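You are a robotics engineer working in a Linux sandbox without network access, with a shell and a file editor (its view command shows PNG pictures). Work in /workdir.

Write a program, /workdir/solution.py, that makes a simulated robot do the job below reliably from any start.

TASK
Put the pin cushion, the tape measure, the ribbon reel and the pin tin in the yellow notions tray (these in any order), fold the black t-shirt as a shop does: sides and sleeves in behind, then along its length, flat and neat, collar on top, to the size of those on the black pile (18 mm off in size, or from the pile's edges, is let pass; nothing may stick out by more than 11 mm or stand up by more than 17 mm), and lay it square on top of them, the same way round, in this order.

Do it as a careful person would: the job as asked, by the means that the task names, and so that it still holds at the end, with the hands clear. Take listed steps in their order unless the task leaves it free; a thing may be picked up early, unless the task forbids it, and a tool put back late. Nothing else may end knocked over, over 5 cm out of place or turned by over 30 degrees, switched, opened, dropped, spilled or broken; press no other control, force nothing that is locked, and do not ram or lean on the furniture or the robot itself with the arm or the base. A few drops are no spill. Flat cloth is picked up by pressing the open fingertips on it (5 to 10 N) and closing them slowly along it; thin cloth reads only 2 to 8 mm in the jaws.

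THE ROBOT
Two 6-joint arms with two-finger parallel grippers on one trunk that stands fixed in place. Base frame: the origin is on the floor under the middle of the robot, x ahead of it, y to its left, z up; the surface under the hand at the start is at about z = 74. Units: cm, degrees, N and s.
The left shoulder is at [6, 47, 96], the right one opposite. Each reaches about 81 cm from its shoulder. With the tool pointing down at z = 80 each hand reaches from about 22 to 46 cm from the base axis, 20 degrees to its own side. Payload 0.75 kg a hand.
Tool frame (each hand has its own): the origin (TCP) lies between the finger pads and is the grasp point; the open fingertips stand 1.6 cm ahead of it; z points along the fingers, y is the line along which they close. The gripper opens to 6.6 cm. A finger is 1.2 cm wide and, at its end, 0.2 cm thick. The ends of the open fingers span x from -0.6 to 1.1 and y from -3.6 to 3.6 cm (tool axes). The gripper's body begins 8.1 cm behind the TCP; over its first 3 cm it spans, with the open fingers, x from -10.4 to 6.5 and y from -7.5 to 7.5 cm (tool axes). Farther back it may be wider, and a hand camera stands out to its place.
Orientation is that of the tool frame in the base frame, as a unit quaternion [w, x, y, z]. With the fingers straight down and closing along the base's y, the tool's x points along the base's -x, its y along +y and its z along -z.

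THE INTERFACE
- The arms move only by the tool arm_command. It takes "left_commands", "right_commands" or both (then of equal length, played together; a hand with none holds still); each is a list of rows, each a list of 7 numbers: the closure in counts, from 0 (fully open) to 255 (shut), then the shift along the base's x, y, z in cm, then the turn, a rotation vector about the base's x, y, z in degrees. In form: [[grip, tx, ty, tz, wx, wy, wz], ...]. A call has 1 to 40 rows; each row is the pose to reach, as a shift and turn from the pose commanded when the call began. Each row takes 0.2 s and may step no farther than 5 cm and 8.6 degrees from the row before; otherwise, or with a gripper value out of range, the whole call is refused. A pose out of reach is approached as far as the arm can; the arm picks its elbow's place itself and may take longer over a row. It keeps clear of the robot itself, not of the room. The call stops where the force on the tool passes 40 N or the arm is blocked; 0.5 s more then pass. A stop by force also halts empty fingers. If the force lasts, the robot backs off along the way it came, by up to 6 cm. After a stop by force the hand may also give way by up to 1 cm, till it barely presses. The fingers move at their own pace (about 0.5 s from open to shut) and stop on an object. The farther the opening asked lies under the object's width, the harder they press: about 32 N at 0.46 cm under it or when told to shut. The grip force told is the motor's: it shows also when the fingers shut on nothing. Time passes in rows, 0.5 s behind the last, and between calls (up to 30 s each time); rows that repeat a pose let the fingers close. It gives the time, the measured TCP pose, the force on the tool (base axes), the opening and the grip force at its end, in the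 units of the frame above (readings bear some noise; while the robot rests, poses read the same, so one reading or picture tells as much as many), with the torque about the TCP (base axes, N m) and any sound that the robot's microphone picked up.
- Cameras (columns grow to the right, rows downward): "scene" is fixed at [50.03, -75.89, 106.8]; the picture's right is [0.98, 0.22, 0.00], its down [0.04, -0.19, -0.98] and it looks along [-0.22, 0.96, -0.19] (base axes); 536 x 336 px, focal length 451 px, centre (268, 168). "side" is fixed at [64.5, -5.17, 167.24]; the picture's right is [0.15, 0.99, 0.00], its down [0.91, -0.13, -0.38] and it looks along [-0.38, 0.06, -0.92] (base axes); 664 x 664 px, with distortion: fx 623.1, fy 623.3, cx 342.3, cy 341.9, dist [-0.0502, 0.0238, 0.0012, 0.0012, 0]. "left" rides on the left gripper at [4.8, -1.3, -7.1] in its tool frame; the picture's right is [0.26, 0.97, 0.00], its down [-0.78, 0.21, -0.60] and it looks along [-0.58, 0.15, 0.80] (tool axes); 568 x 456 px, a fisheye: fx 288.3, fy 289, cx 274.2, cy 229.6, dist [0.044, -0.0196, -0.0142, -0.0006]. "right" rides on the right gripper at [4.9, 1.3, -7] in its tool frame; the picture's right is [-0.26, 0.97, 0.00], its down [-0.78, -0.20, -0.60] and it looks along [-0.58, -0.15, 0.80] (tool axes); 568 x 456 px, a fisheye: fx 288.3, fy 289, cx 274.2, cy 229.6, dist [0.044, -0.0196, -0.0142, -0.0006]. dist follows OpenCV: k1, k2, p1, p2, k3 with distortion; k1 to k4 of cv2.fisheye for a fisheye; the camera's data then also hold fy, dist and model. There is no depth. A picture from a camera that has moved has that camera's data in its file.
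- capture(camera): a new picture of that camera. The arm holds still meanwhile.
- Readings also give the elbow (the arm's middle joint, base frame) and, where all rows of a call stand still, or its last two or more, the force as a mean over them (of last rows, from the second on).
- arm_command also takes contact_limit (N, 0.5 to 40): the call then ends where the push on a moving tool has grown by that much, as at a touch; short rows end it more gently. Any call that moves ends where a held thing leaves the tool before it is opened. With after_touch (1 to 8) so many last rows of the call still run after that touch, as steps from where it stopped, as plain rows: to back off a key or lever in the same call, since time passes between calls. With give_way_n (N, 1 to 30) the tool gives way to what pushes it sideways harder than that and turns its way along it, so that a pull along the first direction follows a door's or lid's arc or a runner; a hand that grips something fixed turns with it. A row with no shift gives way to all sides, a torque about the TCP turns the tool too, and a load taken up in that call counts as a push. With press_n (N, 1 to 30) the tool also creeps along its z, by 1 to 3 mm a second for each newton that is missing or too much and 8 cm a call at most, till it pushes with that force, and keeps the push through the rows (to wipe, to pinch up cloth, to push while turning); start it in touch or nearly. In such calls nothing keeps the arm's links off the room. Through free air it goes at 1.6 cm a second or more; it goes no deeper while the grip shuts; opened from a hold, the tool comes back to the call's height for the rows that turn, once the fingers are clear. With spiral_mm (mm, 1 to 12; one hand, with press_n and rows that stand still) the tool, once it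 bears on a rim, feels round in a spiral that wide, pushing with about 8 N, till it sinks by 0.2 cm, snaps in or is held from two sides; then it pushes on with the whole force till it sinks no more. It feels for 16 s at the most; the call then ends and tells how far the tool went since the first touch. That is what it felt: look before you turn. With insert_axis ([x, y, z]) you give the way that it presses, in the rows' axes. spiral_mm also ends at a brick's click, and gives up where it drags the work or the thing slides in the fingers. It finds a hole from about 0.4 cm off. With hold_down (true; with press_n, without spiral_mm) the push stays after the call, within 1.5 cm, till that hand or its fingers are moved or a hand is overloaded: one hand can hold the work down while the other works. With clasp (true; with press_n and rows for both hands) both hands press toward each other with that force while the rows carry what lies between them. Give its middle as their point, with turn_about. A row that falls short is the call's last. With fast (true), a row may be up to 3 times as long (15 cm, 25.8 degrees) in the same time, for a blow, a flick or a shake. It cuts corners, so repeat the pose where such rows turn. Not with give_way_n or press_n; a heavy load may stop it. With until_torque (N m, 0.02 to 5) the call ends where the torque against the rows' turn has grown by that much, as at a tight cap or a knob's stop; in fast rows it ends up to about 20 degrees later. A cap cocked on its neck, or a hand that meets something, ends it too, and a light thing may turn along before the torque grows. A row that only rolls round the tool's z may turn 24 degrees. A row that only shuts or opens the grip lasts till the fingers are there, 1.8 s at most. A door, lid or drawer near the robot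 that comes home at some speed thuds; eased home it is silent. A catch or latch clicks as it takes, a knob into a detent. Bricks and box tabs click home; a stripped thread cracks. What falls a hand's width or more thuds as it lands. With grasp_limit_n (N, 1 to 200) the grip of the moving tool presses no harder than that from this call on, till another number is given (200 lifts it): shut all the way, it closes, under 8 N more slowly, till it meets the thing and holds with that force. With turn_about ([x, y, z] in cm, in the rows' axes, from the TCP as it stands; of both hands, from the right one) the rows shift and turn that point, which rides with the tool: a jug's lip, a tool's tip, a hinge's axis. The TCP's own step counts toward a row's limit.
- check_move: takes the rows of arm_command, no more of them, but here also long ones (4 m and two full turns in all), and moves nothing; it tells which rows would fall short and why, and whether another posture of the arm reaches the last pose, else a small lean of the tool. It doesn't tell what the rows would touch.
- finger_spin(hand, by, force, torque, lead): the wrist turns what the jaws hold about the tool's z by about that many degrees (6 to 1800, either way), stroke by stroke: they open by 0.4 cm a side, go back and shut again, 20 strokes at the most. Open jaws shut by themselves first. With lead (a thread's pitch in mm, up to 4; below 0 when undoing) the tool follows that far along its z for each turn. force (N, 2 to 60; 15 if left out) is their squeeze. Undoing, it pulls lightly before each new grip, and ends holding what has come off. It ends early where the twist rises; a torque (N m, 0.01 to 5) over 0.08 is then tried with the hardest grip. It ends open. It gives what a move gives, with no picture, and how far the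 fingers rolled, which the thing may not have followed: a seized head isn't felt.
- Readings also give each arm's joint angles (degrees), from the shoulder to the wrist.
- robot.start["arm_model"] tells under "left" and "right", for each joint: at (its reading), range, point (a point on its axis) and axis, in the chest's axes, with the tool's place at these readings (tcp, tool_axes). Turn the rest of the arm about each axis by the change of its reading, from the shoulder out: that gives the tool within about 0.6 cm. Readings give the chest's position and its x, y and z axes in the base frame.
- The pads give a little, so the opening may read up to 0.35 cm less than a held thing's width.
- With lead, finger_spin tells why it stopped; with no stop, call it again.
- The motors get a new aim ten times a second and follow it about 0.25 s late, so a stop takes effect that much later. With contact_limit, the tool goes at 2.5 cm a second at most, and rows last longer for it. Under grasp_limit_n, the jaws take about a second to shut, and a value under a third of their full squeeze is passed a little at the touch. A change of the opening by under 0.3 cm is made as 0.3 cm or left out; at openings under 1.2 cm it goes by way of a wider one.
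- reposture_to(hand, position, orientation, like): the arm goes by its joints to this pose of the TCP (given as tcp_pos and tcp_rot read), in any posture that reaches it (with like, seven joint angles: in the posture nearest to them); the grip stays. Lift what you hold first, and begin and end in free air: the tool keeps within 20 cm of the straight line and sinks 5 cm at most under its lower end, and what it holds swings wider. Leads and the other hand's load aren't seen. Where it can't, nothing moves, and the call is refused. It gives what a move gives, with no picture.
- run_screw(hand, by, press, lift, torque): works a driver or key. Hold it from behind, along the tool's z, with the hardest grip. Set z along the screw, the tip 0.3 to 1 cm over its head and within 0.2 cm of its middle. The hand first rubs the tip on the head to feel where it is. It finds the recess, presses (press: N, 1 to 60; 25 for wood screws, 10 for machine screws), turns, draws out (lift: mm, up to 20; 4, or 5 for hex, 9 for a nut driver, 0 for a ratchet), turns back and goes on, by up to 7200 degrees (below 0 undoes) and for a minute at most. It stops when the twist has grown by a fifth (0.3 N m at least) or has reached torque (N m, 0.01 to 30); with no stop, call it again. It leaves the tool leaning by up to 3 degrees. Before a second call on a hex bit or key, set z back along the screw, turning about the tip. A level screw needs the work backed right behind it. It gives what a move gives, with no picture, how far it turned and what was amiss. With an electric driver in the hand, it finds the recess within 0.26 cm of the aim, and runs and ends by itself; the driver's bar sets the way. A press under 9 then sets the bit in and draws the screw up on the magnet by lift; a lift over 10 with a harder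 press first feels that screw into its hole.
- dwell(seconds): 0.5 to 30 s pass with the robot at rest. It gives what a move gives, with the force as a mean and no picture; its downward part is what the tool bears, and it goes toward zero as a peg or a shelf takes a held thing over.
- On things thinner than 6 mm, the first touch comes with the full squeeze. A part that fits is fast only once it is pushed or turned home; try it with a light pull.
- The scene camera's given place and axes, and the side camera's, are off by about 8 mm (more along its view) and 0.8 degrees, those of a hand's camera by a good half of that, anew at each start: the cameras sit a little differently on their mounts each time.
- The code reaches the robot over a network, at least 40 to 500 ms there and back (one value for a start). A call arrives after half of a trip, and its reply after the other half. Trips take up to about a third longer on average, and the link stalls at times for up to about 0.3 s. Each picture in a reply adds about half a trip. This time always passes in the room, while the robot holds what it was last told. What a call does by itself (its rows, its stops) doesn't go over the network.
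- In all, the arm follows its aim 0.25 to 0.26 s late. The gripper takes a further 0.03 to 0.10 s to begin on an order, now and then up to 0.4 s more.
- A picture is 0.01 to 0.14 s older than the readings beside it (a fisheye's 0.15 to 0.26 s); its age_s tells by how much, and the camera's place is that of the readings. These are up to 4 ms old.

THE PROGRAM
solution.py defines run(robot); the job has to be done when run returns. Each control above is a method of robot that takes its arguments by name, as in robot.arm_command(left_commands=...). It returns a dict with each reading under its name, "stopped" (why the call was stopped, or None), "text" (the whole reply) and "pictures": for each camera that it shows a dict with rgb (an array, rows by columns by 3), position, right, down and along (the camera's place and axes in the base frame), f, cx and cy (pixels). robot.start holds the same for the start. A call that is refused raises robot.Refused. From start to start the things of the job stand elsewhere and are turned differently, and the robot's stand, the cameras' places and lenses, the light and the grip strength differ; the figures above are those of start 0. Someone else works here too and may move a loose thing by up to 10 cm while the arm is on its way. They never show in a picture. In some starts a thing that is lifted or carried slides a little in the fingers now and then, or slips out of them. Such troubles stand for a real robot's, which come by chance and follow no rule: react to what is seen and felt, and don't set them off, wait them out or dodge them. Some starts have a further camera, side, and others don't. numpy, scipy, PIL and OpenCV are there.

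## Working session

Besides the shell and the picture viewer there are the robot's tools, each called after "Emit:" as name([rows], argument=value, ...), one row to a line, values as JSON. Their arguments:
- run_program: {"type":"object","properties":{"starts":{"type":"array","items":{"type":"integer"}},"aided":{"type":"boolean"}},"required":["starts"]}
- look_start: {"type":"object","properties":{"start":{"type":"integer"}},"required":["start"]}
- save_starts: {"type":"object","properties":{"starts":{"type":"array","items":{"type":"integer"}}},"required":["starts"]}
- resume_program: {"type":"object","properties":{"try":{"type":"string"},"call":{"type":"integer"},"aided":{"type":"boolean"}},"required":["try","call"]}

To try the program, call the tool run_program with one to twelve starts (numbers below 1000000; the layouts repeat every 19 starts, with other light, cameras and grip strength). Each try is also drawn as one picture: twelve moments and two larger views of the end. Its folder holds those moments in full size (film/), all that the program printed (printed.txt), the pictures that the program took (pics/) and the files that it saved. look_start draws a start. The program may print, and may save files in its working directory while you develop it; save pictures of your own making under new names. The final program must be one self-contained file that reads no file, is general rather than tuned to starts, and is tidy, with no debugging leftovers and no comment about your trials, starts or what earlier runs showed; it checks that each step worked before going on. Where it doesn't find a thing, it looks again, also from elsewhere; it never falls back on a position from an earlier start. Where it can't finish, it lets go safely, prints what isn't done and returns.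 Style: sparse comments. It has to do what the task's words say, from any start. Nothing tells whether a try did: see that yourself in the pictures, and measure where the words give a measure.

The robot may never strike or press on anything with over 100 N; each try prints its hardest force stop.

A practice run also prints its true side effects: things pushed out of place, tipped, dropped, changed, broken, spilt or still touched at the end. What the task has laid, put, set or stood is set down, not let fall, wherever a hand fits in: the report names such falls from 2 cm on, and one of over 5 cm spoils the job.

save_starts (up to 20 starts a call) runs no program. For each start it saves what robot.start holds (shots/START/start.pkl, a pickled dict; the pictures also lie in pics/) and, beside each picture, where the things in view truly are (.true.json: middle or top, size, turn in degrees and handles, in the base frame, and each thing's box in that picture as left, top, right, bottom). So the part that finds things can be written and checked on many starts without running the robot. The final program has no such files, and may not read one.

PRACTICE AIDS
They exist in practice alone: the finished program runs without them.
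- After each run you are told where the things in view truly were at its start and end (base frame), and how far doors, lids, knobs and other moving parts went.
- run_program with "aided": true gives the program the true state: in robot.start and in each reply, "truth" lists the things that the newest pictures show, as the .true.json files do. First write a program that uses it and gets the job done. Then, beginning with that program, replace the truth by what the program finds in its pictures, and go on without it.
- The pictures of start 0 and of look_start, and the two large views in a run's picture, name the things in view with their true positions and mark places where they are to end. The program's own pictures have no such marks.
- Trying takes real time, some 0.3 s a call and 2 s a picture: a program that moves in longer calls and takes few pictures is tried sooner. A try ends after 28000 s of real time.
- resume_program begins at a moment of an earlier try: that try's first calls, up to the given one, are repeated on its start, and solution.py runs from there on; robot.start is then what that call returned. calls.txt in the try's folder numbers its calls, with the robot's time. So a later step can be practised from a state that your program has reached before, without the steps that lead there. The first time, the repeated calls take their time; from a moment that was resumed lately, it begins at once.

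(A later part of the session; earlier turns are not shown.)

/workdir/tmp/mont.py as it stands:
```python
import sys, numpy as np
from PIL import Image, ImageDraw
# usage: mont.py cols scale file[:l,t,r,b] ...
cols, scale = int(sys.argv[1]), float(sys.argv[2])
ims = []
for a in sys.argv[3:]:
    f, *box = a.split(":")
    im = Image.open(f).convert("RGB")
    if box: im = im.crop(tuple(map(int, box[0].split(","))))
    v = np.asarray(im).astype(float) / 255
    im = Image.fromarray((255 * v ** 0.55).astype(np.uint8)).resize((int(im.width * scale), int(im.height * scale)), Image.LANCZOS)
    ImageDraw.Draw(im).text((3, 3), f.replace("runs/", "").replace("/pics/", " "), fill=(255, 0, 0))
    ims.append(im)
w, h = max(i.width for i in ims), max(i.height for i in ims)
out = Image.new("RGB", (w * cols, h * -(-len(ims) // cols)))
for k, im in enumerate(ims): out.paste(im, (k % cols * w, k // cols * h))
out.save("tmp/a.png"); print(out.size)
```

```bash
cd /workdir; cat dev/d_spread.py; cat tmp/g2.sh tmp/var.sh tmp/mock2.py; tail -60 runs/045_start4/log.txt
```

```text
# ---------------------------------------------------------------- spreading the shirt out

LENGTH, HALF = 48.5, 17.2
SHAPE = np.array([[-1.3, 0], [-1, 3], [0, 5.2], [-5.5, 17.5], [-9, 24.5], [-18.5, 21.5], [-19.5, HALF], [-LENGTH, HALF]])


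class Spreader(Cloth):
    """Works the shirt from any heap to lying flat, face down, with its hem toward the robot."""

    def trail(self, hand):
        """Lets the shirt hang from one hand, then draws it out over the table, so that its lowest point trails last."""
        s, free, arms = SIDE[hand], other(hand), self.arms
        x = max(self.near + 15, 38)
        top = np.array([x, s * (47 - np.sqrt(70 ** 2 - (x - 6) ** 2)), 132])
        end = np.array([x - 8, top[1] + 57 * s, 91])
        self.bear({hand: [(arms.aim[hand][0] + 8 * UP, None, None), (top, tool(radial(hand, top), 60), None), STILL, STILL,
                          (end, tool(radial(hand, end), 15), None)],
                   free: [(arms.aim[free][0] + 8 * UP, None, OPEN), ((x - 10, -38 * s, 104), tool(), None), STILL, STILL,
                          ((x - 5, -5 * s, 104), tool(), None)]}, [hand], rest=2)
        return unit(top[:2] - end[:2])

    def take_lowest(self, hand, way):
        watch = self.arms.aim[hand]
        for depth in (1.5, 2.5, 4):
            if self.silhouette([self.eyes.picture(hand)]):
                log("LOWEST", hand, self.extreme(way))
                side_shot(self.arms)
                if self.pinch({hand: self.corner(self.extreme(way), depth)}):
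                    return
                self.let_go([hand])
                self.arms.go(hand, *watch, OPEN, rest=2)
            else:
                self.arms.go(hand, watch[0] - at(3 * depth * way, -4), rest=2)
        raise Slip("the shirt's lowest point could not be pinched")

    def chain(self, hand):
        """From one hold, the hands take the lowest point in turn, till they have two corners far apart."""
        for _ in range(3):
            self.take_lowest(other(hand), self.trail(hand))
            span, hand = norm(self.arms.tip("left") - self.arms.tip("right")) + 2, other(hand)
            log("SPAN", span)
            if span > 47:
                break
        self.stretch(span, self.near + 3.5, 35)
        self.lays = 0

    def side_by_side(self, span, yaws, toward, points, shift=0.0, **options):
        """Moves both hands, span apart, through points (x, z, tilt)."""
        self.bear({h: [((x, s * span / 2 + shift, z), tool(yaws[h], tilt, -toward * s), None) for x, z, tilt in points]
                   for h, s in SIDE.items()}, **options)

    def raise_both(self, z):
        self.bear({h: [(at(self.arms.aim[h][0], z), None, None)] for h in HANDS})

    def stretch(self, span, end, drop, shift=0.0):
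        """Hangs the shirt between the hands and lays it down toward the robot."""
        end = max(end, 26.5)
        far = min(end + drop + 3, 75 - 0.45 * abs(shift))
        self.raise_both(92)
        self.side_by_side(span, {"left": -50, "right": 50}, 50,
                          [(48, TABLE + drop + 8, 40), (far, TABLE + drop + 4, 50), (end, TABLE + 2, 10)], shift)
        self.let_go(HANDS)

    def span(self, grasped):
        """How far apart the hands can hold what they have just taken from the table."""
        if not grasped:
            self.let_go(HANDS)
            raise Slip("a corner of the shirt could not be pinched")
        return norm(self.arms.aim["left"][0] - self.arms.aim["right"][0]) + 0.6

    def neighbours(self):
        """If the shirt lies folded along a diagonal: two corners next to each other, and the hand that gets the far one."""
        tips = {h: self.extreme([-0.4, s]) for h, s in SIDE.items()}
        fold = Frame((tips["left"] + tips["right"]) / 2, heading(tips["left"] - tips["right"]) - 90)
        far = self.extreme(along(fold.yaw))
        ahead, left = fold.local(far)
        log("diagonal?", tips, ahead, left)
        hand = "left" if left > 0 else "right"
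        if norm(tips["left"] - tips["right"]) > 46 and 19 < ahead < 39 and abs(left) < 22 and distance(hand, far) < 73:
            return {**tips, hand: far}, hand

    def lay_by_neighbours(self, tips, hand):
        """Two sleeves leave the hem far off; the nearer pair of a sleeve and a hem corner leaves it at that hand's side."""
        span = self.span(self.pinch({h: self.corner(tip) for h, tip in tips.items()}))
        if span > 41:
            self.stretch(span, self.near - 1.5, 38)
        else:
            self.stretch(span, max(self.near + 3.5, 31.5), 36, -8 * SIDE[hand])

    def hem(self):
        """Frame in the middle of the hem, heading out of the shirt, and half its length, if the hem lies open."""
        found = []
        for out in range(0, 360, 15):
            left, right = self.extreme(along(out + 45)), self.extreme(along(out - 45))
            edge, half = Frame((left + right) / 2, heading(left - right) - 90), norm(left - right) / 2
            if abs(half - HALF) < 1.8 and max(left[0], right[0]) > self.near + 1.5:
                missing = 1 - self.covered(edge, (-15, -1.5), (2 - half, half - 2))
                beside = sum(self.covered(edge, (-15, -1.5), side) for side in ((half + 2.5, half + 6), (-half - 6, -half - 2.5)))
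                beyond = self.covered(edge, (1.5, 4), (-half, half))
                if missing < 0.06 and beside < 0.1 and beyond < 0.1:
                    found.append((abs(half - HALF) + 10 * (missing + beside + beyond), edge, half))
        log("hem?", [(f[0], f[1].origin, f[1].yaw, f[2]) for f in found[:1] + found[-1:]])
        return min(found, key=lambda f: f[0])[1:] if found else None

    def use_hem(self, edge, half):
        """Lays the shirt by its hem if both corners can be had; else brings them nearer, or takes one of them."""
        ends = [(edge.place(0, s * half), edge.yaw - 135 * s) for s in (1, -1)]
        corners = min((dict(zip(HANDS, pair)) for pair in (ends, ends[::-1])),
                      key=lambda pair: sum(distance(h, pair[h][0]) ** 2 for h in HANDS))
        reach = {h: distance(h, corners[h][0]) for h in HANDS}
        if all(reach[h] < 68.5 and corners[h][0][0] > max(self.near + 1, 24.5, 0.6 * reach[h] - 11) for h in HANDS):
            self.lay_by_hem(corners)
        elif abs(wrap(edge.yaw)) < 40:
            self.shove(edge, Frame((min(edge.origin[0] - 2, 59), 0), 0), -9, 11)
        else:
            hand = max(HANDS, key=lambda h: corners[h][0][0])
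            self.lays += 9 * (not self.pinch({hand: self.corner(corners[hand][0])}))

    def lay_by_hem(self, corners):
        """Hangs the shirt from the corners of its hem and draws it down toward the robot in one sweep."""
        line = heading(corners["left"][0] - corners["right"][0])
        rots = {h: level_tool(h, corners[h][0], line) for h in HANDS}
        span = self.span(self.pegs({h: (*corners[h], rots[h]) for h in HANDS}))
        yaws = {h: np.copysign(90, wrap(yaw_of(rots[h]) + 90 - line)) for h in HANDS}
        self.raise_both(88)
        self.side_by_side(span, yaws, 22, [(48, 125, 60)])
        self.side_by_side(span, yaws, 22, [(71, 124, 80), (69, 116, 72), (50, 97, 45), (30, 77, 10), (24.5, 75.3, 0)], step=4.6, turn=8)
        self.lay_down(HANDS, 180, 1.5)

    def fit_shape(self):
        """Frame between the collar's tips of a shirt that lies flat, collar away; None if it does not."""
        sheet = Chart(-75, 25, -45, 45, 0.3)
        polygon = (np.vstack([SHAPE, SHAPE[::-1] * [1, -1]]) - sheet.origin)[:, ::-1] / sheet.cell
        inside = cv2.fillPoly(np.zeros(sheet.x.shape, np.uint8), [np.round(polygon).astype(np.int32)], 1)
        depth = sheet.cell * (ndimage.distance_transform_edt(inside) - ndimage.distance_transform_edt(1 - inside))
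        edge = outline(self.chart, self.mask)
        edge = edge[(edge[:, 0] > self.near + 1.5) & (self.chart.sample(self.chart.grown(self.seen, -1.0), edge) > 0.5)]
        if self.chart.area(self.mask) < 900:
            return None

        def misses(pose):
            return sheet.sample(depth, Frame(pose, pose[2]).local(edge))

        start = [edge[:, 0].max(), self.chart.y[self.mask].mean(), 0]
        pose = least_squares(misses, start, loss="cauchy", x_scale=[1, 1, 2], max_nfev=40).x
        frame = Frame(pose, pose[2])
        body = np.abs(frame.local(edge)[:, 1]) < HALF + 2
        log("flat?", pose, np.percentile(np.abs(misses(pose)[body]), [50, 90, 100]), self.chart.area(self.print))
        if np.percentile(np.abs(misses(pose)[body]), 90) < 2 and abs(frame.yaw) < 20:
            return frame

    def take_any(self):
        """Pinches a tip within reach: the one farthest from the shirt's middle, and the next time the one farthest ahead."""
        middle = self.chart.xy[self.mask].mean(0)
        hand = "right" if middle[1] < 3 else "left"
        self.arms.rest(other(hand))
        self.silhouette(self.pictures + [self.eyes.look_at(hand, middle, 38, -10 * SIDE[hand])])
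        edge = outline(self.chart, self.mask)
        score = edge[:, 0] if self.takes % 2 else np.linalg.norm(edge - middle, axis=1)
        score = score - 5 * np.maximum(np.linalg.norm(edge - SHOULDER[hand][:2], axis=1) - 68, 0)
        score -= 5 * np.maximum(max(self.near, 25) + 2 - edge[:, 0], 0)
        self.takes += 1
        for depth in (1.5, 4, 7):
            if self.pinch({hand: self.corner(edge[score.argmax()], depth)}):
                return
            self.let_go([hand])

    def advance(self):
        """One step toward the flat lay, chosen by how the shirt lies; returns its frame once it is flat and face down."""
        for hand in HANDS:
            if self.holds(hand):
                return self.chain(hand)
        self.survey()
        side_shot(self.arms)
        frame = self.fit_shape()
        if frame and self.chart.area(self.print) < 10:
            return frame
        self.lays += 1
        if frame:
            # Face up: with the hands on each other's sides of the shirt, the next lay comes out face down.
            self.pinch({"right": (frame.place(max(self.near + 4, 31) - frame.origin[0], 11), 70)})
        elif self.lays < 7 and (hem := self.hem()):
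            self.use_hem(*hem)
        elif self.lays < 3 and (pair := self.neighbours()):
            self.lay_by_neighbours(*pair)
        else:
            self.take_any()
#!/bin/sh
cd /workdir; R=$(ls -d runs/$1_*); awk '/BUNDLE/{f=1} f' $R/log.txt | grep -vE "pic (left|right|side)" | sed -e "s/'own_corners': //; s/'lies_open.*'top_z'/top/; s/{'grasp_limit_n': 200}//" | cut -c8-170
python tmp/mont.py 4 1.3 $(ls $R/pics/*scene.png | grep -v /000 | tail -5 | sed 's/$/:110,20,400,330/') $(ls $R/pics/*side.png | tail -2 | sed 's/$/:170,200,460,510/') $(ls $R/pics/*right.png | tail -1 | sed 's/$/:150,0,440,310/')
#!/bin/sh
# var.sh "python defs" exp STATE
cd /workdir; (cat dev/exp27.py; echo "$1"; cat dev/$2) > dev/_var.py; python dev/resume.py _var.py $3
exec(open('/workdir/tmp/mock.py').read().split("if __name__")[0])
for near in (24,29,34):
    X=max(near+9,39)+28
    script=[rect(31,79,-10.5,10.5),rect(38,62,-10.5,10.5),rect(32,56,-3.5,17.5)]+2*[rect(X-12,X+12,-10.5,10.5)]
    bot,c=make(near,script); c.__class__=Flipper; LOG.clear(); print(near)
    c.survey(); c.fold_lengthwise(); c.turn_round(); c.pile.fetch(); c.lay_on_pile(); c.arms.rest('left')
    print(bot.t,c.pile.pose.round(1),[l[:60] for l in LOG if l.startswith(('PUSH','TAKE'))])
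[   1] RESUME 042_start4:234 446.3 1798427640.13
[   4] #235 t=448.1 r 6 to [32.9, -10.1, 111.0] tilt 1 err [0.2, 0.1, -0.1] F [-2, -2, -1] w 6.6   
[   5] #236 pic right {'own_corners': [[54.3, 5.4, 74.6], [54.6, -3.9, 74.5], [66.8, 2.0, 75.4], [66.0, -4.5, 75.2]], 'neck': [55.1, -0.9, 74.2], 'lies_open': 0.27, 'top_z': 78.4}
[   5] PILE [38.03, -5.37, -3.27] [22.07, 19.84] [52.17, -11.01, 74.53, 177.97, 1.73] [[39.2, -6.8, -4.0], [38.7, -6.6, -3.0], [38.1, -5.8, -6.0]]
[   7] #237 t=450.1 l 6 to [36.0, 14.0, 112.0] tilt 0 err [0.2, 0.0, 0.1] F [-3, 3, -3] w 6.58   
[   7] #237 t=450.1 r 6 to [36.0, -14.0, 112.0] tilt 0 err [0.4, 0.1, 0.1] F [4, 3, 2] w 6.6   
[   9] #238 pic left {'own_corners': [[54.3, 5.4, 74.6], [54.6, -3.9, 74.5], [66.8, 2.0, 75.4], [66.0, -4.5, 75.2]], 'neck': [55.1, -0.9, 74.2], 'lies_open': 0.27, 'top_z': 78.4}
[  10] #239 pic right {'own_corners': [[54.3, 5.4, 74.6], [54.6, -3.9, 74.5], [66.8, 2.0, 75.4], [66.0, -4.5, 75.2]], 'neck': [55.1, -0.9, 74.2], 'lies_open': 0.27, 'top_z': 78.4}
[  11] BUNDLE [66.35, 0.13] -1.77 24.93 21.02 11.2
[  12] #240 pic side {'own_corners': [[54.3, 5.4, 74.6], [54.6, -3.9, 74.5], [66.8, 2.0, 75.4], [66.0, -4.5, 75.2]], 'neck': [55.1, -0.9, 74.2], 'lies_open': 0.27, 'top_z': 78.4}
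[  17] #241 t=453.9 l 14 to [58.7, 9.5, 75.2] tilt 35 err [0.1, 0.1, 0.9] F [-8, 6, 8] w 6.55   
[  17] #241 t=453.9 r 14 to [58.2, -7.9, 75.2] tilt 35 err [0.3, 0.1, 1.0] F [-9, -6, 10] w 6.58   
[  33] #242 t=455.9 l 7 to [58.9, 7.6, 74.0] tilt 35 err [0.5, 0.1, 0.8] F [-6, 3, 4] w 0.44 {'grasp_limit_n': 200}  
[  33] #242 t=455.9 r 7 to [58.5, -6.0, 74.0] tilt 35 err [0.7, 0.0, 0.9] F [-6, -4, 5] w 0.64 {'grasp_limit_n': 200}  
[  33] TAKE -9 [[-7.67, 7.19], [-7.67, -6.33]] [0.44, 0.64]
[  33] TOP [38.5, -5.46, -4.37] [-2.4, 0.64, -4.1]
[  58] #243 t=458.3 l 8 to [55.4, 7.7, 86.0] tilt 73 err [0.0, -0.2, 0.0] F [4, -1, -1] w 0.41   
[  58] #243 t=458.3 r 8 to [55.0, -5.9, 86.0] tilt 73 err [0.2, 0.4, -0.1] F [5, 3, -3] w 0.62   
[  69] #244 t=459.4 l 3 to [55.4, 8.4, 86.0] tilt 73 err [0.0, -0.2, -0.0] F [7, -2, -3] w 0.41   
[  69] #244 t=459.4 r 3 to [55.0, -6.6, 86.0] tilt 73 err [0.2, 0.3, -0.1] F [6, 3, -3] w 0.62   
[  69] TAUT 7.5 7.25
[  82] #245 t=460.6 l 3 to [55.5, 9.1, 86.0] tilt 73 err [0.1, -0.2, -0.1] F [6, -1, -2] w 0.41   
[  82] #245 t=460.6 r 3 to [55.0, -7.3, 86.0] tilt 73 err [0.2, 0.4, -0.1] F [5, 4, -3] w 0.62   
[  82] TAUT 8.2 7.89
[  95] #246 t=461.8 l 3 to [55.5, 9.8, 86.0] tilt 73 err [0.0, -0.2, -0.1] F [5, -2, -3] w 0.41   
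[  95] #246 t=461.8 r 3 to [54.9, -8.0, 86.0] tilt 73 err [0.2, 0.4, -0.1] F [6, 2, -2] w 0.62   
[  95] TAUT 8.9 8.63
[ 107] #247 t=463.0 l 3 to [55.5, 10.5, 86.0] tilt 73 err [0.0, -0.4, 0.1] F [5, -3, -3] w 0.41   
[ 107] #247 t=463.0 r 3 to [54.9, -8.7, 86.0] tilt 73 err [0.1, 0.5, -0.0] F [6, 3, -1] w 0.62   
[ 107] TAUT 9.6 9.15
[ 119] #248 t=464.2 l 3 to [55.5, 11.2, 86.0] tilt 73 err [-0.4, -0.7, 0.0] F [5, -4, -3] w 0.41   
[ 119] #248 t=464.2 r 3 to [54.9, -9.4, 86.0] tilt 73 err [-0.2, 0.8, 0.0] F [5, 4, -3] w 0.62   
[ 119] TAUT 10.3 9.52
[ 144] #249 t=466.7 l 9 to [54.0, 10.6, 103.3] tilt 90 err [0.1, -0.3, 0.1] F [4, -2, -1] w 0.39   
[ 144] #249 t=466.7 r 9 to [53.4, -8.7, 103.3] tilt 90 err [0.2, 0.4, 0.2] F [5, 2, -2] w 0.62   
[ 146] #250 pic scene {'own_corners': [[51.1, 7.0, 107.2], [49.5, -5.4, 106.1], [53.3, 3.2, 94.8], [54.2, -3.3, 94.8]], 'neck': [48.9, 0.1, 105.2], 'lies_open': 0.09, 'top_z': 108.2}
[ 175] #251 t=470.0 l 13 to [28.3, 5.0, 103.3] tilt 87 err [0.2, -0.1, 0.4] F [3, -3, -1] w 0.39   
[ 175] #251 t=470.0 r 13 to [26.8, -14.2, 103.3] tilt 87 err [0.2, 0.3, 0.5] F [2, 2, -2] w 0.62   
[ 176] #252 pic scene {'own_corners': [[25.7, 1.9, 107.6], [23.3, -10.5, 106.8], [26.8, -1.9, 95.2], [27.2, -8.3, 94.8]], 'neck': [23.1, -4.9, 105.9], 'lies_open': 0.08, 'top_z': 108.6}
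[ 189] #253 t=471.6 l 4 to [30.8, 4.8, 97.8] tilt 90 err [-0.1, -0.2, 0.2] F [-2, -1, 1] w 0.39   
[ 189] #253 t=471.6 r 4 to [29.3, -14.4, 97.8] tilt 90 err [0.1, 0.3, 0.0] F [-2, 0, 1] w 0.62   
[ 191] #254 pic scene {'own_corners': [[29.5, 1.1, 102.2], [26.8, -10.8, 101.5], [28.4, -2.3, 88.8], [29.5, -7.7, 88.1]], 'neck': [25.8, -5.2, 99.9], 'lies_open': 0.1, 'top_z': 102.7}
[ 229] #255 t=475.2 l 14 to [47.7, 3.5, 81.7] tilt 65 err [-0.4, -0.5, 0.4] F [-3, 1, 2] w 0.37   
[ 229] #255 t=475.2 r 14 to [46.2, -15.7, 81.7] tilt 65 err [-0.1, 0.5, 0.0] F [-3, 0, 0] w 0.62   
[ 231] #256 pic scene {'own_corners': [[50.8, -1.2, 83.5], [49.8, -12.2, 81.2], [37.4, -3.6, 82.4], [38.4, -5.6, 81.7]], 'neck': [48.0, -7.1, 83.0], 'lies_open': 0.28, 'top_z': 84.3}
[ 234] #257 pic side {'own_corners': [[50.8, -1.2, 83.5], [49.8, -12.2, 81.2], [37.4, -3.6, 82.4], [38.4, -5.6, 81.7]], 'neck': [48.0, -7.1, 83.0], 'lies_open': 0.28, 'top_z': 84.3}
[ 255] #258 t=482.4 l 32 to [47.4, 10.8, 93.0] tilt 45 err [0.4, -0.1, 0.5] F [4, -2, -1] w 2.58   
[ 255] #258 t=482.4 r 32 to [44.8, -22.9, 93.0] tilt 45 err [0.4, 0.2, 0.5] F [2, 0, -2] w 2.6   
[ 258] #259 t=484.7 l 8 to [34.0, 32.0, 104.0] tilt 0 err [0.1, -0.1, 0.2] F [3, 0, 1] w 6.58   
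[ 262] #260 t=487.5 r 11 to [32.9, -10.1, 111.0] tilt 1 err [0.4, 0.1, 0.1] F [-4, -5, -4] w 6.6   
[ 263] #261 pic right {'own_corners': [[51.0, -1.6, 82.4], [50.1, -12.1, 81.3], [37.3, -3.6, 82.4], [38.3, -5.6, 81.7]], 'neck': [48.1, -6.8, 81.9], 'lies_open': 0.29, 'top_z': 84.4}
[ 263] ONPILE [-0.08, -0.06] -0.94 [24.06, 22.2] 0.8 [-1.98, -0.36]
[ 265] #262 pic side {'own_corners': [[51.0, -1.6, 82.4], [50.1, -12.1, 81.3], [37.3, -3.6, 82.4], [38.3, -5.6, 81.7]], 'neck': [48.1, -6.8, 81.9], 'lies_open': 0.29, 'top_z': 84.4}
[ 266] #263 pic scene {'own_corners': [[51.0, -1.6, 82.4], [50.1, -12.1, 81.3], [37.3, -3.6, 82.4], [38.3, -5.6, 81.7]], 'neck': [48.1, -6.8, 81.9], 'lies_open': 0.29, 'top_z': 84.4}
```

```bash
cd /workdir; cat dev/c_notions.py
```

```text
# ---------------------------------------------------------------- notions and tray

def red(c):
    return (c[..., 0] > 2 * c[..., 1:].max(-1)) & (c[..., 0] > 0.3)


def teal(c):
    return (c[..., 1] > 1.45 * c[..., 0]) & (c[..., 2] > 0.8 * c[..., 1]) & (c[..., 2] < 1.13 * c[..., 1]) & (c[..., 1] > 0.3)


def blue(c):
    return (c[..., 2] > 1.2 * c[..., 0]) & (c[..., 2] > 1.13 * c[..., 1]) & (c[..., 2] > 0.45)


def yellow(c):
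    return (c[..., 2] < 0.6 * c[..., 1]) & (c[..., 1] > 0.6 * c[..., 0]) & (c[..., 0] > 0.5)


# name: colour, height of the middle of the coloured part, area from above
NOTIONS = {"pin cushion": (red, 2.0, 16.5), "tape measure": (teal, 1.1, 20.0),
           "ribbon reel": (None, 2.2, 18.0), "pin tin": (blue, 1.0, 17.5)}
TRAY_HALF, TRAY_RIM, TRAY_FLOOR, TRAY_SPOT = 8.5, 3.0, 0.4, 3.4


def reel_in(picture, chart):
    """The reel shows as a small dark hole in a white disc."""
    colour, seen = picture.top(chart, TABLE + NOTIONS["ribbon reel"][1])
    n = len(chart.disc(2.0)) // 2
    radius = np.hypot(*np.mgrid[-n:n + 1, -n:n + 1]) * chart.cell
    hole, rim, disc = radius < 0.35, (radius > 0.7) & (radius < 0.95), (radius > 0.7) & (radius < 1.95)
    grey = shade(colour)
    white = (grey > 0.75) & (colour.min(-1) > 0.75 * colour.max(-1)) & seen
    contrast = cv2.erode(grey, rim.astype(np.uint8)) - cv2.filter2D(grey, -1, hole / hole.sum())
    contrast[~seen | (cv2.filter2D(white.astype(np.float32), -1, disc / disc.sum()) < 0.85)] = 0
    if contrast.max() < 0.15:
        return None
    peak = chart.xy.reshape(-1, 2)[contrast.argmax()]
    near = (np.linalg.norm(chart.xy - peak, axis=-1) < 0.6) & (contrast > 0.5 * contrast.max())
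    return chart.xy[near].mean(0), 0.0


def notion_in(picture, chart, name):
    test, height, area = NOTIONS[name]
    if test is None:
        return reel_in(picture, chart)
    colour, seen = picture.top(chart, TABLE + height)
    patch = chart.grown(chart.grown(test(colour) & seen, 0.6), -0.6)
    for blob in chart.blobs(patch, 0.4 * area):
        if 0.65 * area < chart.area(blob) < 2.2 * area and seen[chart.grown(blob, 0.3)].all():
            return chart.xy[blob].mean(0), chart.box(blob)[1]
    return None


def tray_in(picture, chart):
    colour, seen = picture.top(chart, TABLE + TRAY_RIM / 2)
    for blob in chart.blobs(yellow(colour) & seen, 100)[:1]:
        middle, yaw, length, width = chart.box(blob)
        if 2 * TRAY_HALF - 0.8 < width and length < 2 * TRAY_HALF + 3.5 and chart.area(blob) > 0.8 * length * width:
            return middle, yaw
    return None


def best_sighting(pictures, find):
    """Of what find() makes of each picture, that which was seen most nearly from above."""
    found = [(p, find(p)) for p in pictures]
    found = [(norm(p.place[:2] - f[0]) / (p.place[2] - TABLE), f) for p, f in found if f]
    if len(found) > 2:
        middle = np.median([f[0] for _, f in found], axis=0)
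        found = [item for item in found if norm(item[1][0] - middle) < 3] or found
    return min(found, key=lambda item: item[0])[1] if found else None


def off_square(points, middle, yaw, half):
    """Distance of points from a square; negative inside."""
    d = np.abs(turned(np.asarray(points) - middle, -yaw)) - half
    return np.linalg.norm(np.maximum(d, 0), axis=-1) + np.minimum(d.max(-1), 0)


class Notions:
    """The left hand's work: notions into the tray, and the tray out of the shirt's way and back."""

    hand = "left"

    def __init__(self, arms, eyes, pictures, near, left_end):
        self.arms, self.eyes = arms, eyes
        self.chart = Chart(near, near + 58, -25, left_end, 0.2)
        self.aside = left_end - TRAY_HALF - 1.5
        self.things = {n: best_sighting(pictures, lambda p: notion_in(p, self.chart, n)) for n in NOTIONS}
        self.tray = best_sighting(pictures, lambda p: tray_in(p, self.chart))
        self.home = None

    def search(self, what, find, guess):
        """Looks where a thing was last seen, then from elsewhere."""
        views = [] if guess is None else [(guess[0], 30, radial(self.hand, guess[0]) + 20), (guess[0], 36, -5)]
        views += [((42, 12), 40, -15), ((55, 28), 38, -10), ((36, 30), 40, 10), ((56, 6), 38, -40)]
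        for xy, height, yaw in views:
            found = find(self.eyes.look_at(self.hand, np.array(xy, float), height, yaw))
            if found:
                return found
        raise Trouble("the %s is not to be seen" % what)

    def find(self, name):
        self.things[name] = self.search(name, lambda p: notion_in(p, self.chart, name), self.things[name])
        return self.things[name]

    def find_tray(self):
        middle, yaw = self.search("tray", lambda p: tray_in(p, self.chart), self.tray)
        known = self.tray[1] if self.tray else 0.0
        self.tray_moved((middle, known + wrap(yaw - known, 90)))
        self.home = self.home or self.tray

    def tray_moved(self, tray):
        """Notes the tray's new place, and that of the notions in it."""
        if self.home:
            turn = tray[1] - self.tray[1]
            for name in filter(self.in_tray, NOTIONS):
                xy, axis = self.things[name]
                self.things[name] = tray[0] + turned(xy - self.tray[0], turn), axis + turn
        self.tray = tray

    def in_tray(self, name):
        return self.things[name] is not None and off_square(self.things[name][0], *self.tray, TRAY_HALF) < -1.5

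    def loose(self):
        return [n for n in NOTIONS if not self.in_tray(n)]

    def clear_away(self, aside=True):
        self.find_tray()
        for name in NOTIONS:
            if self.things[name] is None:
                self.find(name)
        for _ in range(12):
            blocking = self.make_room() if aside else []
            if not self.loose():
                picture = self.eyes.look_at(self.hand, self.tray[0], 30, radial(self.hand, self.tray[0]) + 15)
                for name in NOTIONS:
                    self.things[name] = notion_in(picture, self.chart, name) or self.find(name)
            if self.loose():
                self.put_in_tray((blocking or self.loose())[0])
            elif not blocking:
                return
        raise Trouble("not in the tray: " + ", ".join(self.loose()))

    def make_room(self):
        """Slides the tray to the far left, unless notions lie in the way: those are returned."""
        middle, yaw = self.tray
        if middle[1] > min(self.aside, 38) - 2.5 and abs(wrap(yaw, 90)) < 15 and middle[0] > 57:
            return []
        blocking = None
        for x in (64, 66, 62, 68, 60):
            goal, turn = np.array([x, min(self.aside, 40)]), wrap(-yaw, 90)
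            swept = [(middle + s * (goal - middle), yaw + s * turn) for s in np.linspace(0.1, 1, 10)]
            blocking = [n for n in self.loose() if min(off_square(self.things[n][0], *t, TRAY_HALF) for t in swept) < 3.2]
            if not blocking:
                self.slide_tray(goal, yaw + turn, 2.0)
                break
        return blocking

    def put_back_tray(self):
        if self.home:
            self.find_tray()
            self.slide_tray(*self.home, 1.5)

    def slide_tray(self, goal, goal_yaw, within):
        hand, arms = self.hand, self.arms
        for _ in range(4):
            middle, yaw = self.tray
            turn = goal_yaw - yaw
            if norm(goal - middle) < within and abs(turn) < 8:
                return
            walls = [(middle + 8.3 * along(n), goal + 8.3 * along(n + turn), n) for n in yaw + 90 * np.arange(4)]
            start, end, normal = min(walls, key=lambda w: max(distance(hand, w[0]), distance(hand, w[1])))
            closing = radial(hand, start) + wrap(normal + 90 - radial(hand, start), 180)
            z, spin = TABLE + 1.0, Rot.from_euler("z", turn, degrees=True)
            rot = leaning(hand, at(start, z), tool(closing))
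            rot = spin.inv() * leaning(hand, at(end, z), spin * rot)
            arms.go(hand, at(start, z + 6), rot, counts(2.6))
            arms.reach(hand, at(start, z))
            arms.go(hand, grip=SHUT, grasp_limit_n=200)
            if 0.05 < arms.width(hand) < 1.5:
                arms.go(hand, at(end, z + 0.6), spin * rot, step=1.6, turn=3)
                arms.reach(hand, at(end, z))
                self.tray_moved((goal, goal_yaw))
            arms.go(hand, grip=counts(2.6))
            arms.go(hand, arms.aim[hand][0] + 7 * UP)
            self.find_tray()
        if norm(goal - self.tray[0]) > 2.5 * within or abs(goal_yaw - self.tray[1]) > 22:
            raise Trouble("the tray could not be slid to its place")

    def free_spot(self):
        """The farthest free quarter of the tray that the hand reaches."""
        middle, yaw = self.tray
        taken = [self.things[n][0] for n in NOTIONS if self.in_tray(n)]
        spots = [middle + turned([TRAY_SPOT, TRAY_SPOT], yaw + 90 * k) for k in range(4)]
        room = [min([norm(s - t) for t in taken] + [5.5]) for s in spots]
        reach = [distance(self.hand, s) for s in spots]
        return spots[max(range(4), key=lambda k: (reach[k] < 67, room[k], reach[k]))]

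    def grasp_for(self, name, spot):
        """Yaw and tilt of the tool that keep the fingers off the neighbours and reach both places."""
        hand = self.hand
        xy, axis = self.things[name]
        outward = radial(hand, xy)
        turns = wrap(axis - outward, 90) + np.array([0, -90, 90]) if name == "pin tin" else np.arange(-90, 91, 10)
        others = [self.things[n][0] for n in NOTIONS if n != name]
        options = []
        for yaw in outward + turns:
            fingers = xy + np.outer([-4.3, 4.3], along(yaw + 90))
            room = min([norm(f - o) - 2.7 for f in fingers for o in others] + [*off_square(fingers, *self.tray, TRAY_HALF), 1.8])
            for tilt in range(0, 36, 3):
                poses = (at(xy, TABLE), tool(yaw, tilt)), (at(spot, TABLE), tool(radial(hand, spot), tilt))
                lack = sum(Posture(hand, *pose).lack(1.6) for pose in poses)
                options.append((lack - room + 0.004 * abs(yaw - outward) + 0.02 * tilt, yaw, tilt))
        return min(options)[1:]

    def put_in_tray(self, name):
        hand, arms = self.hand, self.arms
        spot, z = self.free_spot(), TABLE + 0.55
        for _ in range(4):
            before = self.things[name][0]
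            yaw, tilt = self.grasp_for(name, spot)
            back = -tool(yaw, tilt).apply([0, 0, 1.0])
            picture, = self.eyes.look({hand: (at(before, z) + 10 * back, tool(yaw, tilt))})
            self.things[name] = notion_in(picture, Chart.around(before, 14, 0.1), name) or self.find(name)
            if norm(self.things[name][0] - before) < 1.5:
                break
        if self.in_tray(name):
            return
        yaw, tilt = self.grasp_for(name, spot)
        ahead = 0.6 * np.tan(np.radians(tilt))
        grasp = at(self.things[name][0] + ahead * along(yaw), z + 0.01 * tilt)
        arms.reach(hand, grasp + 3.5 * UP, tool(yaw, tilt))
        arms.go(hand, arms.aim[hand][0] - 3.5 * UP, step=2)
        arms.go(hand, grip=SHUT, grasp_limit_n=22)
        width, height = arms.width(hand), arms.tip(hand)[2]
        if 2.8 < width < 5.8:
            yaw = radial(hand, spot)
            goal = at(spot + ahead * along(yaw), height + TRAY_FLOOR)
            over = height + TRAY_RIM + 1.2
            carried = arms.move({hand: [(at(grasp, over), None, None), (at(goal, over), tool(yaw, tilt), None)]}, step=3.2)
            if carried and arms.width(hand) > 2.5:
                arms.go(hand, goal - 0.15 * UP, step=2)
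                self.things[name] = spot, 0.0
            elif arms.width(hand) > 2.5:
                arms.go(hand, at(arms.tip(hand), height), contact_limit=8)
        arms.go(hand, grip=counts(width + 1.2) if width > 2.8 else OPEN)
        arms.go(hand, at(arms.aim[hand][0], TABLE + 9))
```

```bash
cd /workdir; ls runs/045_start4 runs/045_start4/pics runs/045_start4/film; cat runs/045_start4/printed.txt | tail -40; python tmp/mont.py 3 3 $(ls runs/045_start4/pics/*side.png | tail -1):200,250,400,450 $(ls runs/045_start4/pics/*scene.png | tail -1):170,180,370,330 $(ls runs/045_start4/pics/*right.png | tail -1):190,40,400,260
```

```text
runs/045_start4:
calib.pkl
calls.txt
film
film.png
log.txt
moves.pkl
pics
printed.txt
shots.pkl
solution.py
state.pkl

runs/045_start4/film:
00_446s.png
01_467s.png
02_467s.png
03_470s.png
04_470s.png
05_472s.png
06_472s.png
07_475s.png
08_475s.png
09_488s.png
10_488s.png
11_488s.png

runs/045_start4/pics:
278_side.json
278_side.png
280_right.json
280_right.png
282_left.json
282_left.png
283_right.json
283_right.png
284_side.json
284_side.png
294_scene.json
294_scene.png
296_scene.json
296_scene.png
298_scene.json
298_scene.png
300_scene.json
300_scene.png
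301_side.json
301_side.png
305_right.json
305_right.png
306_side.json
306_side.png
307_scene.json
307_scene.png
(1890, 660)
```

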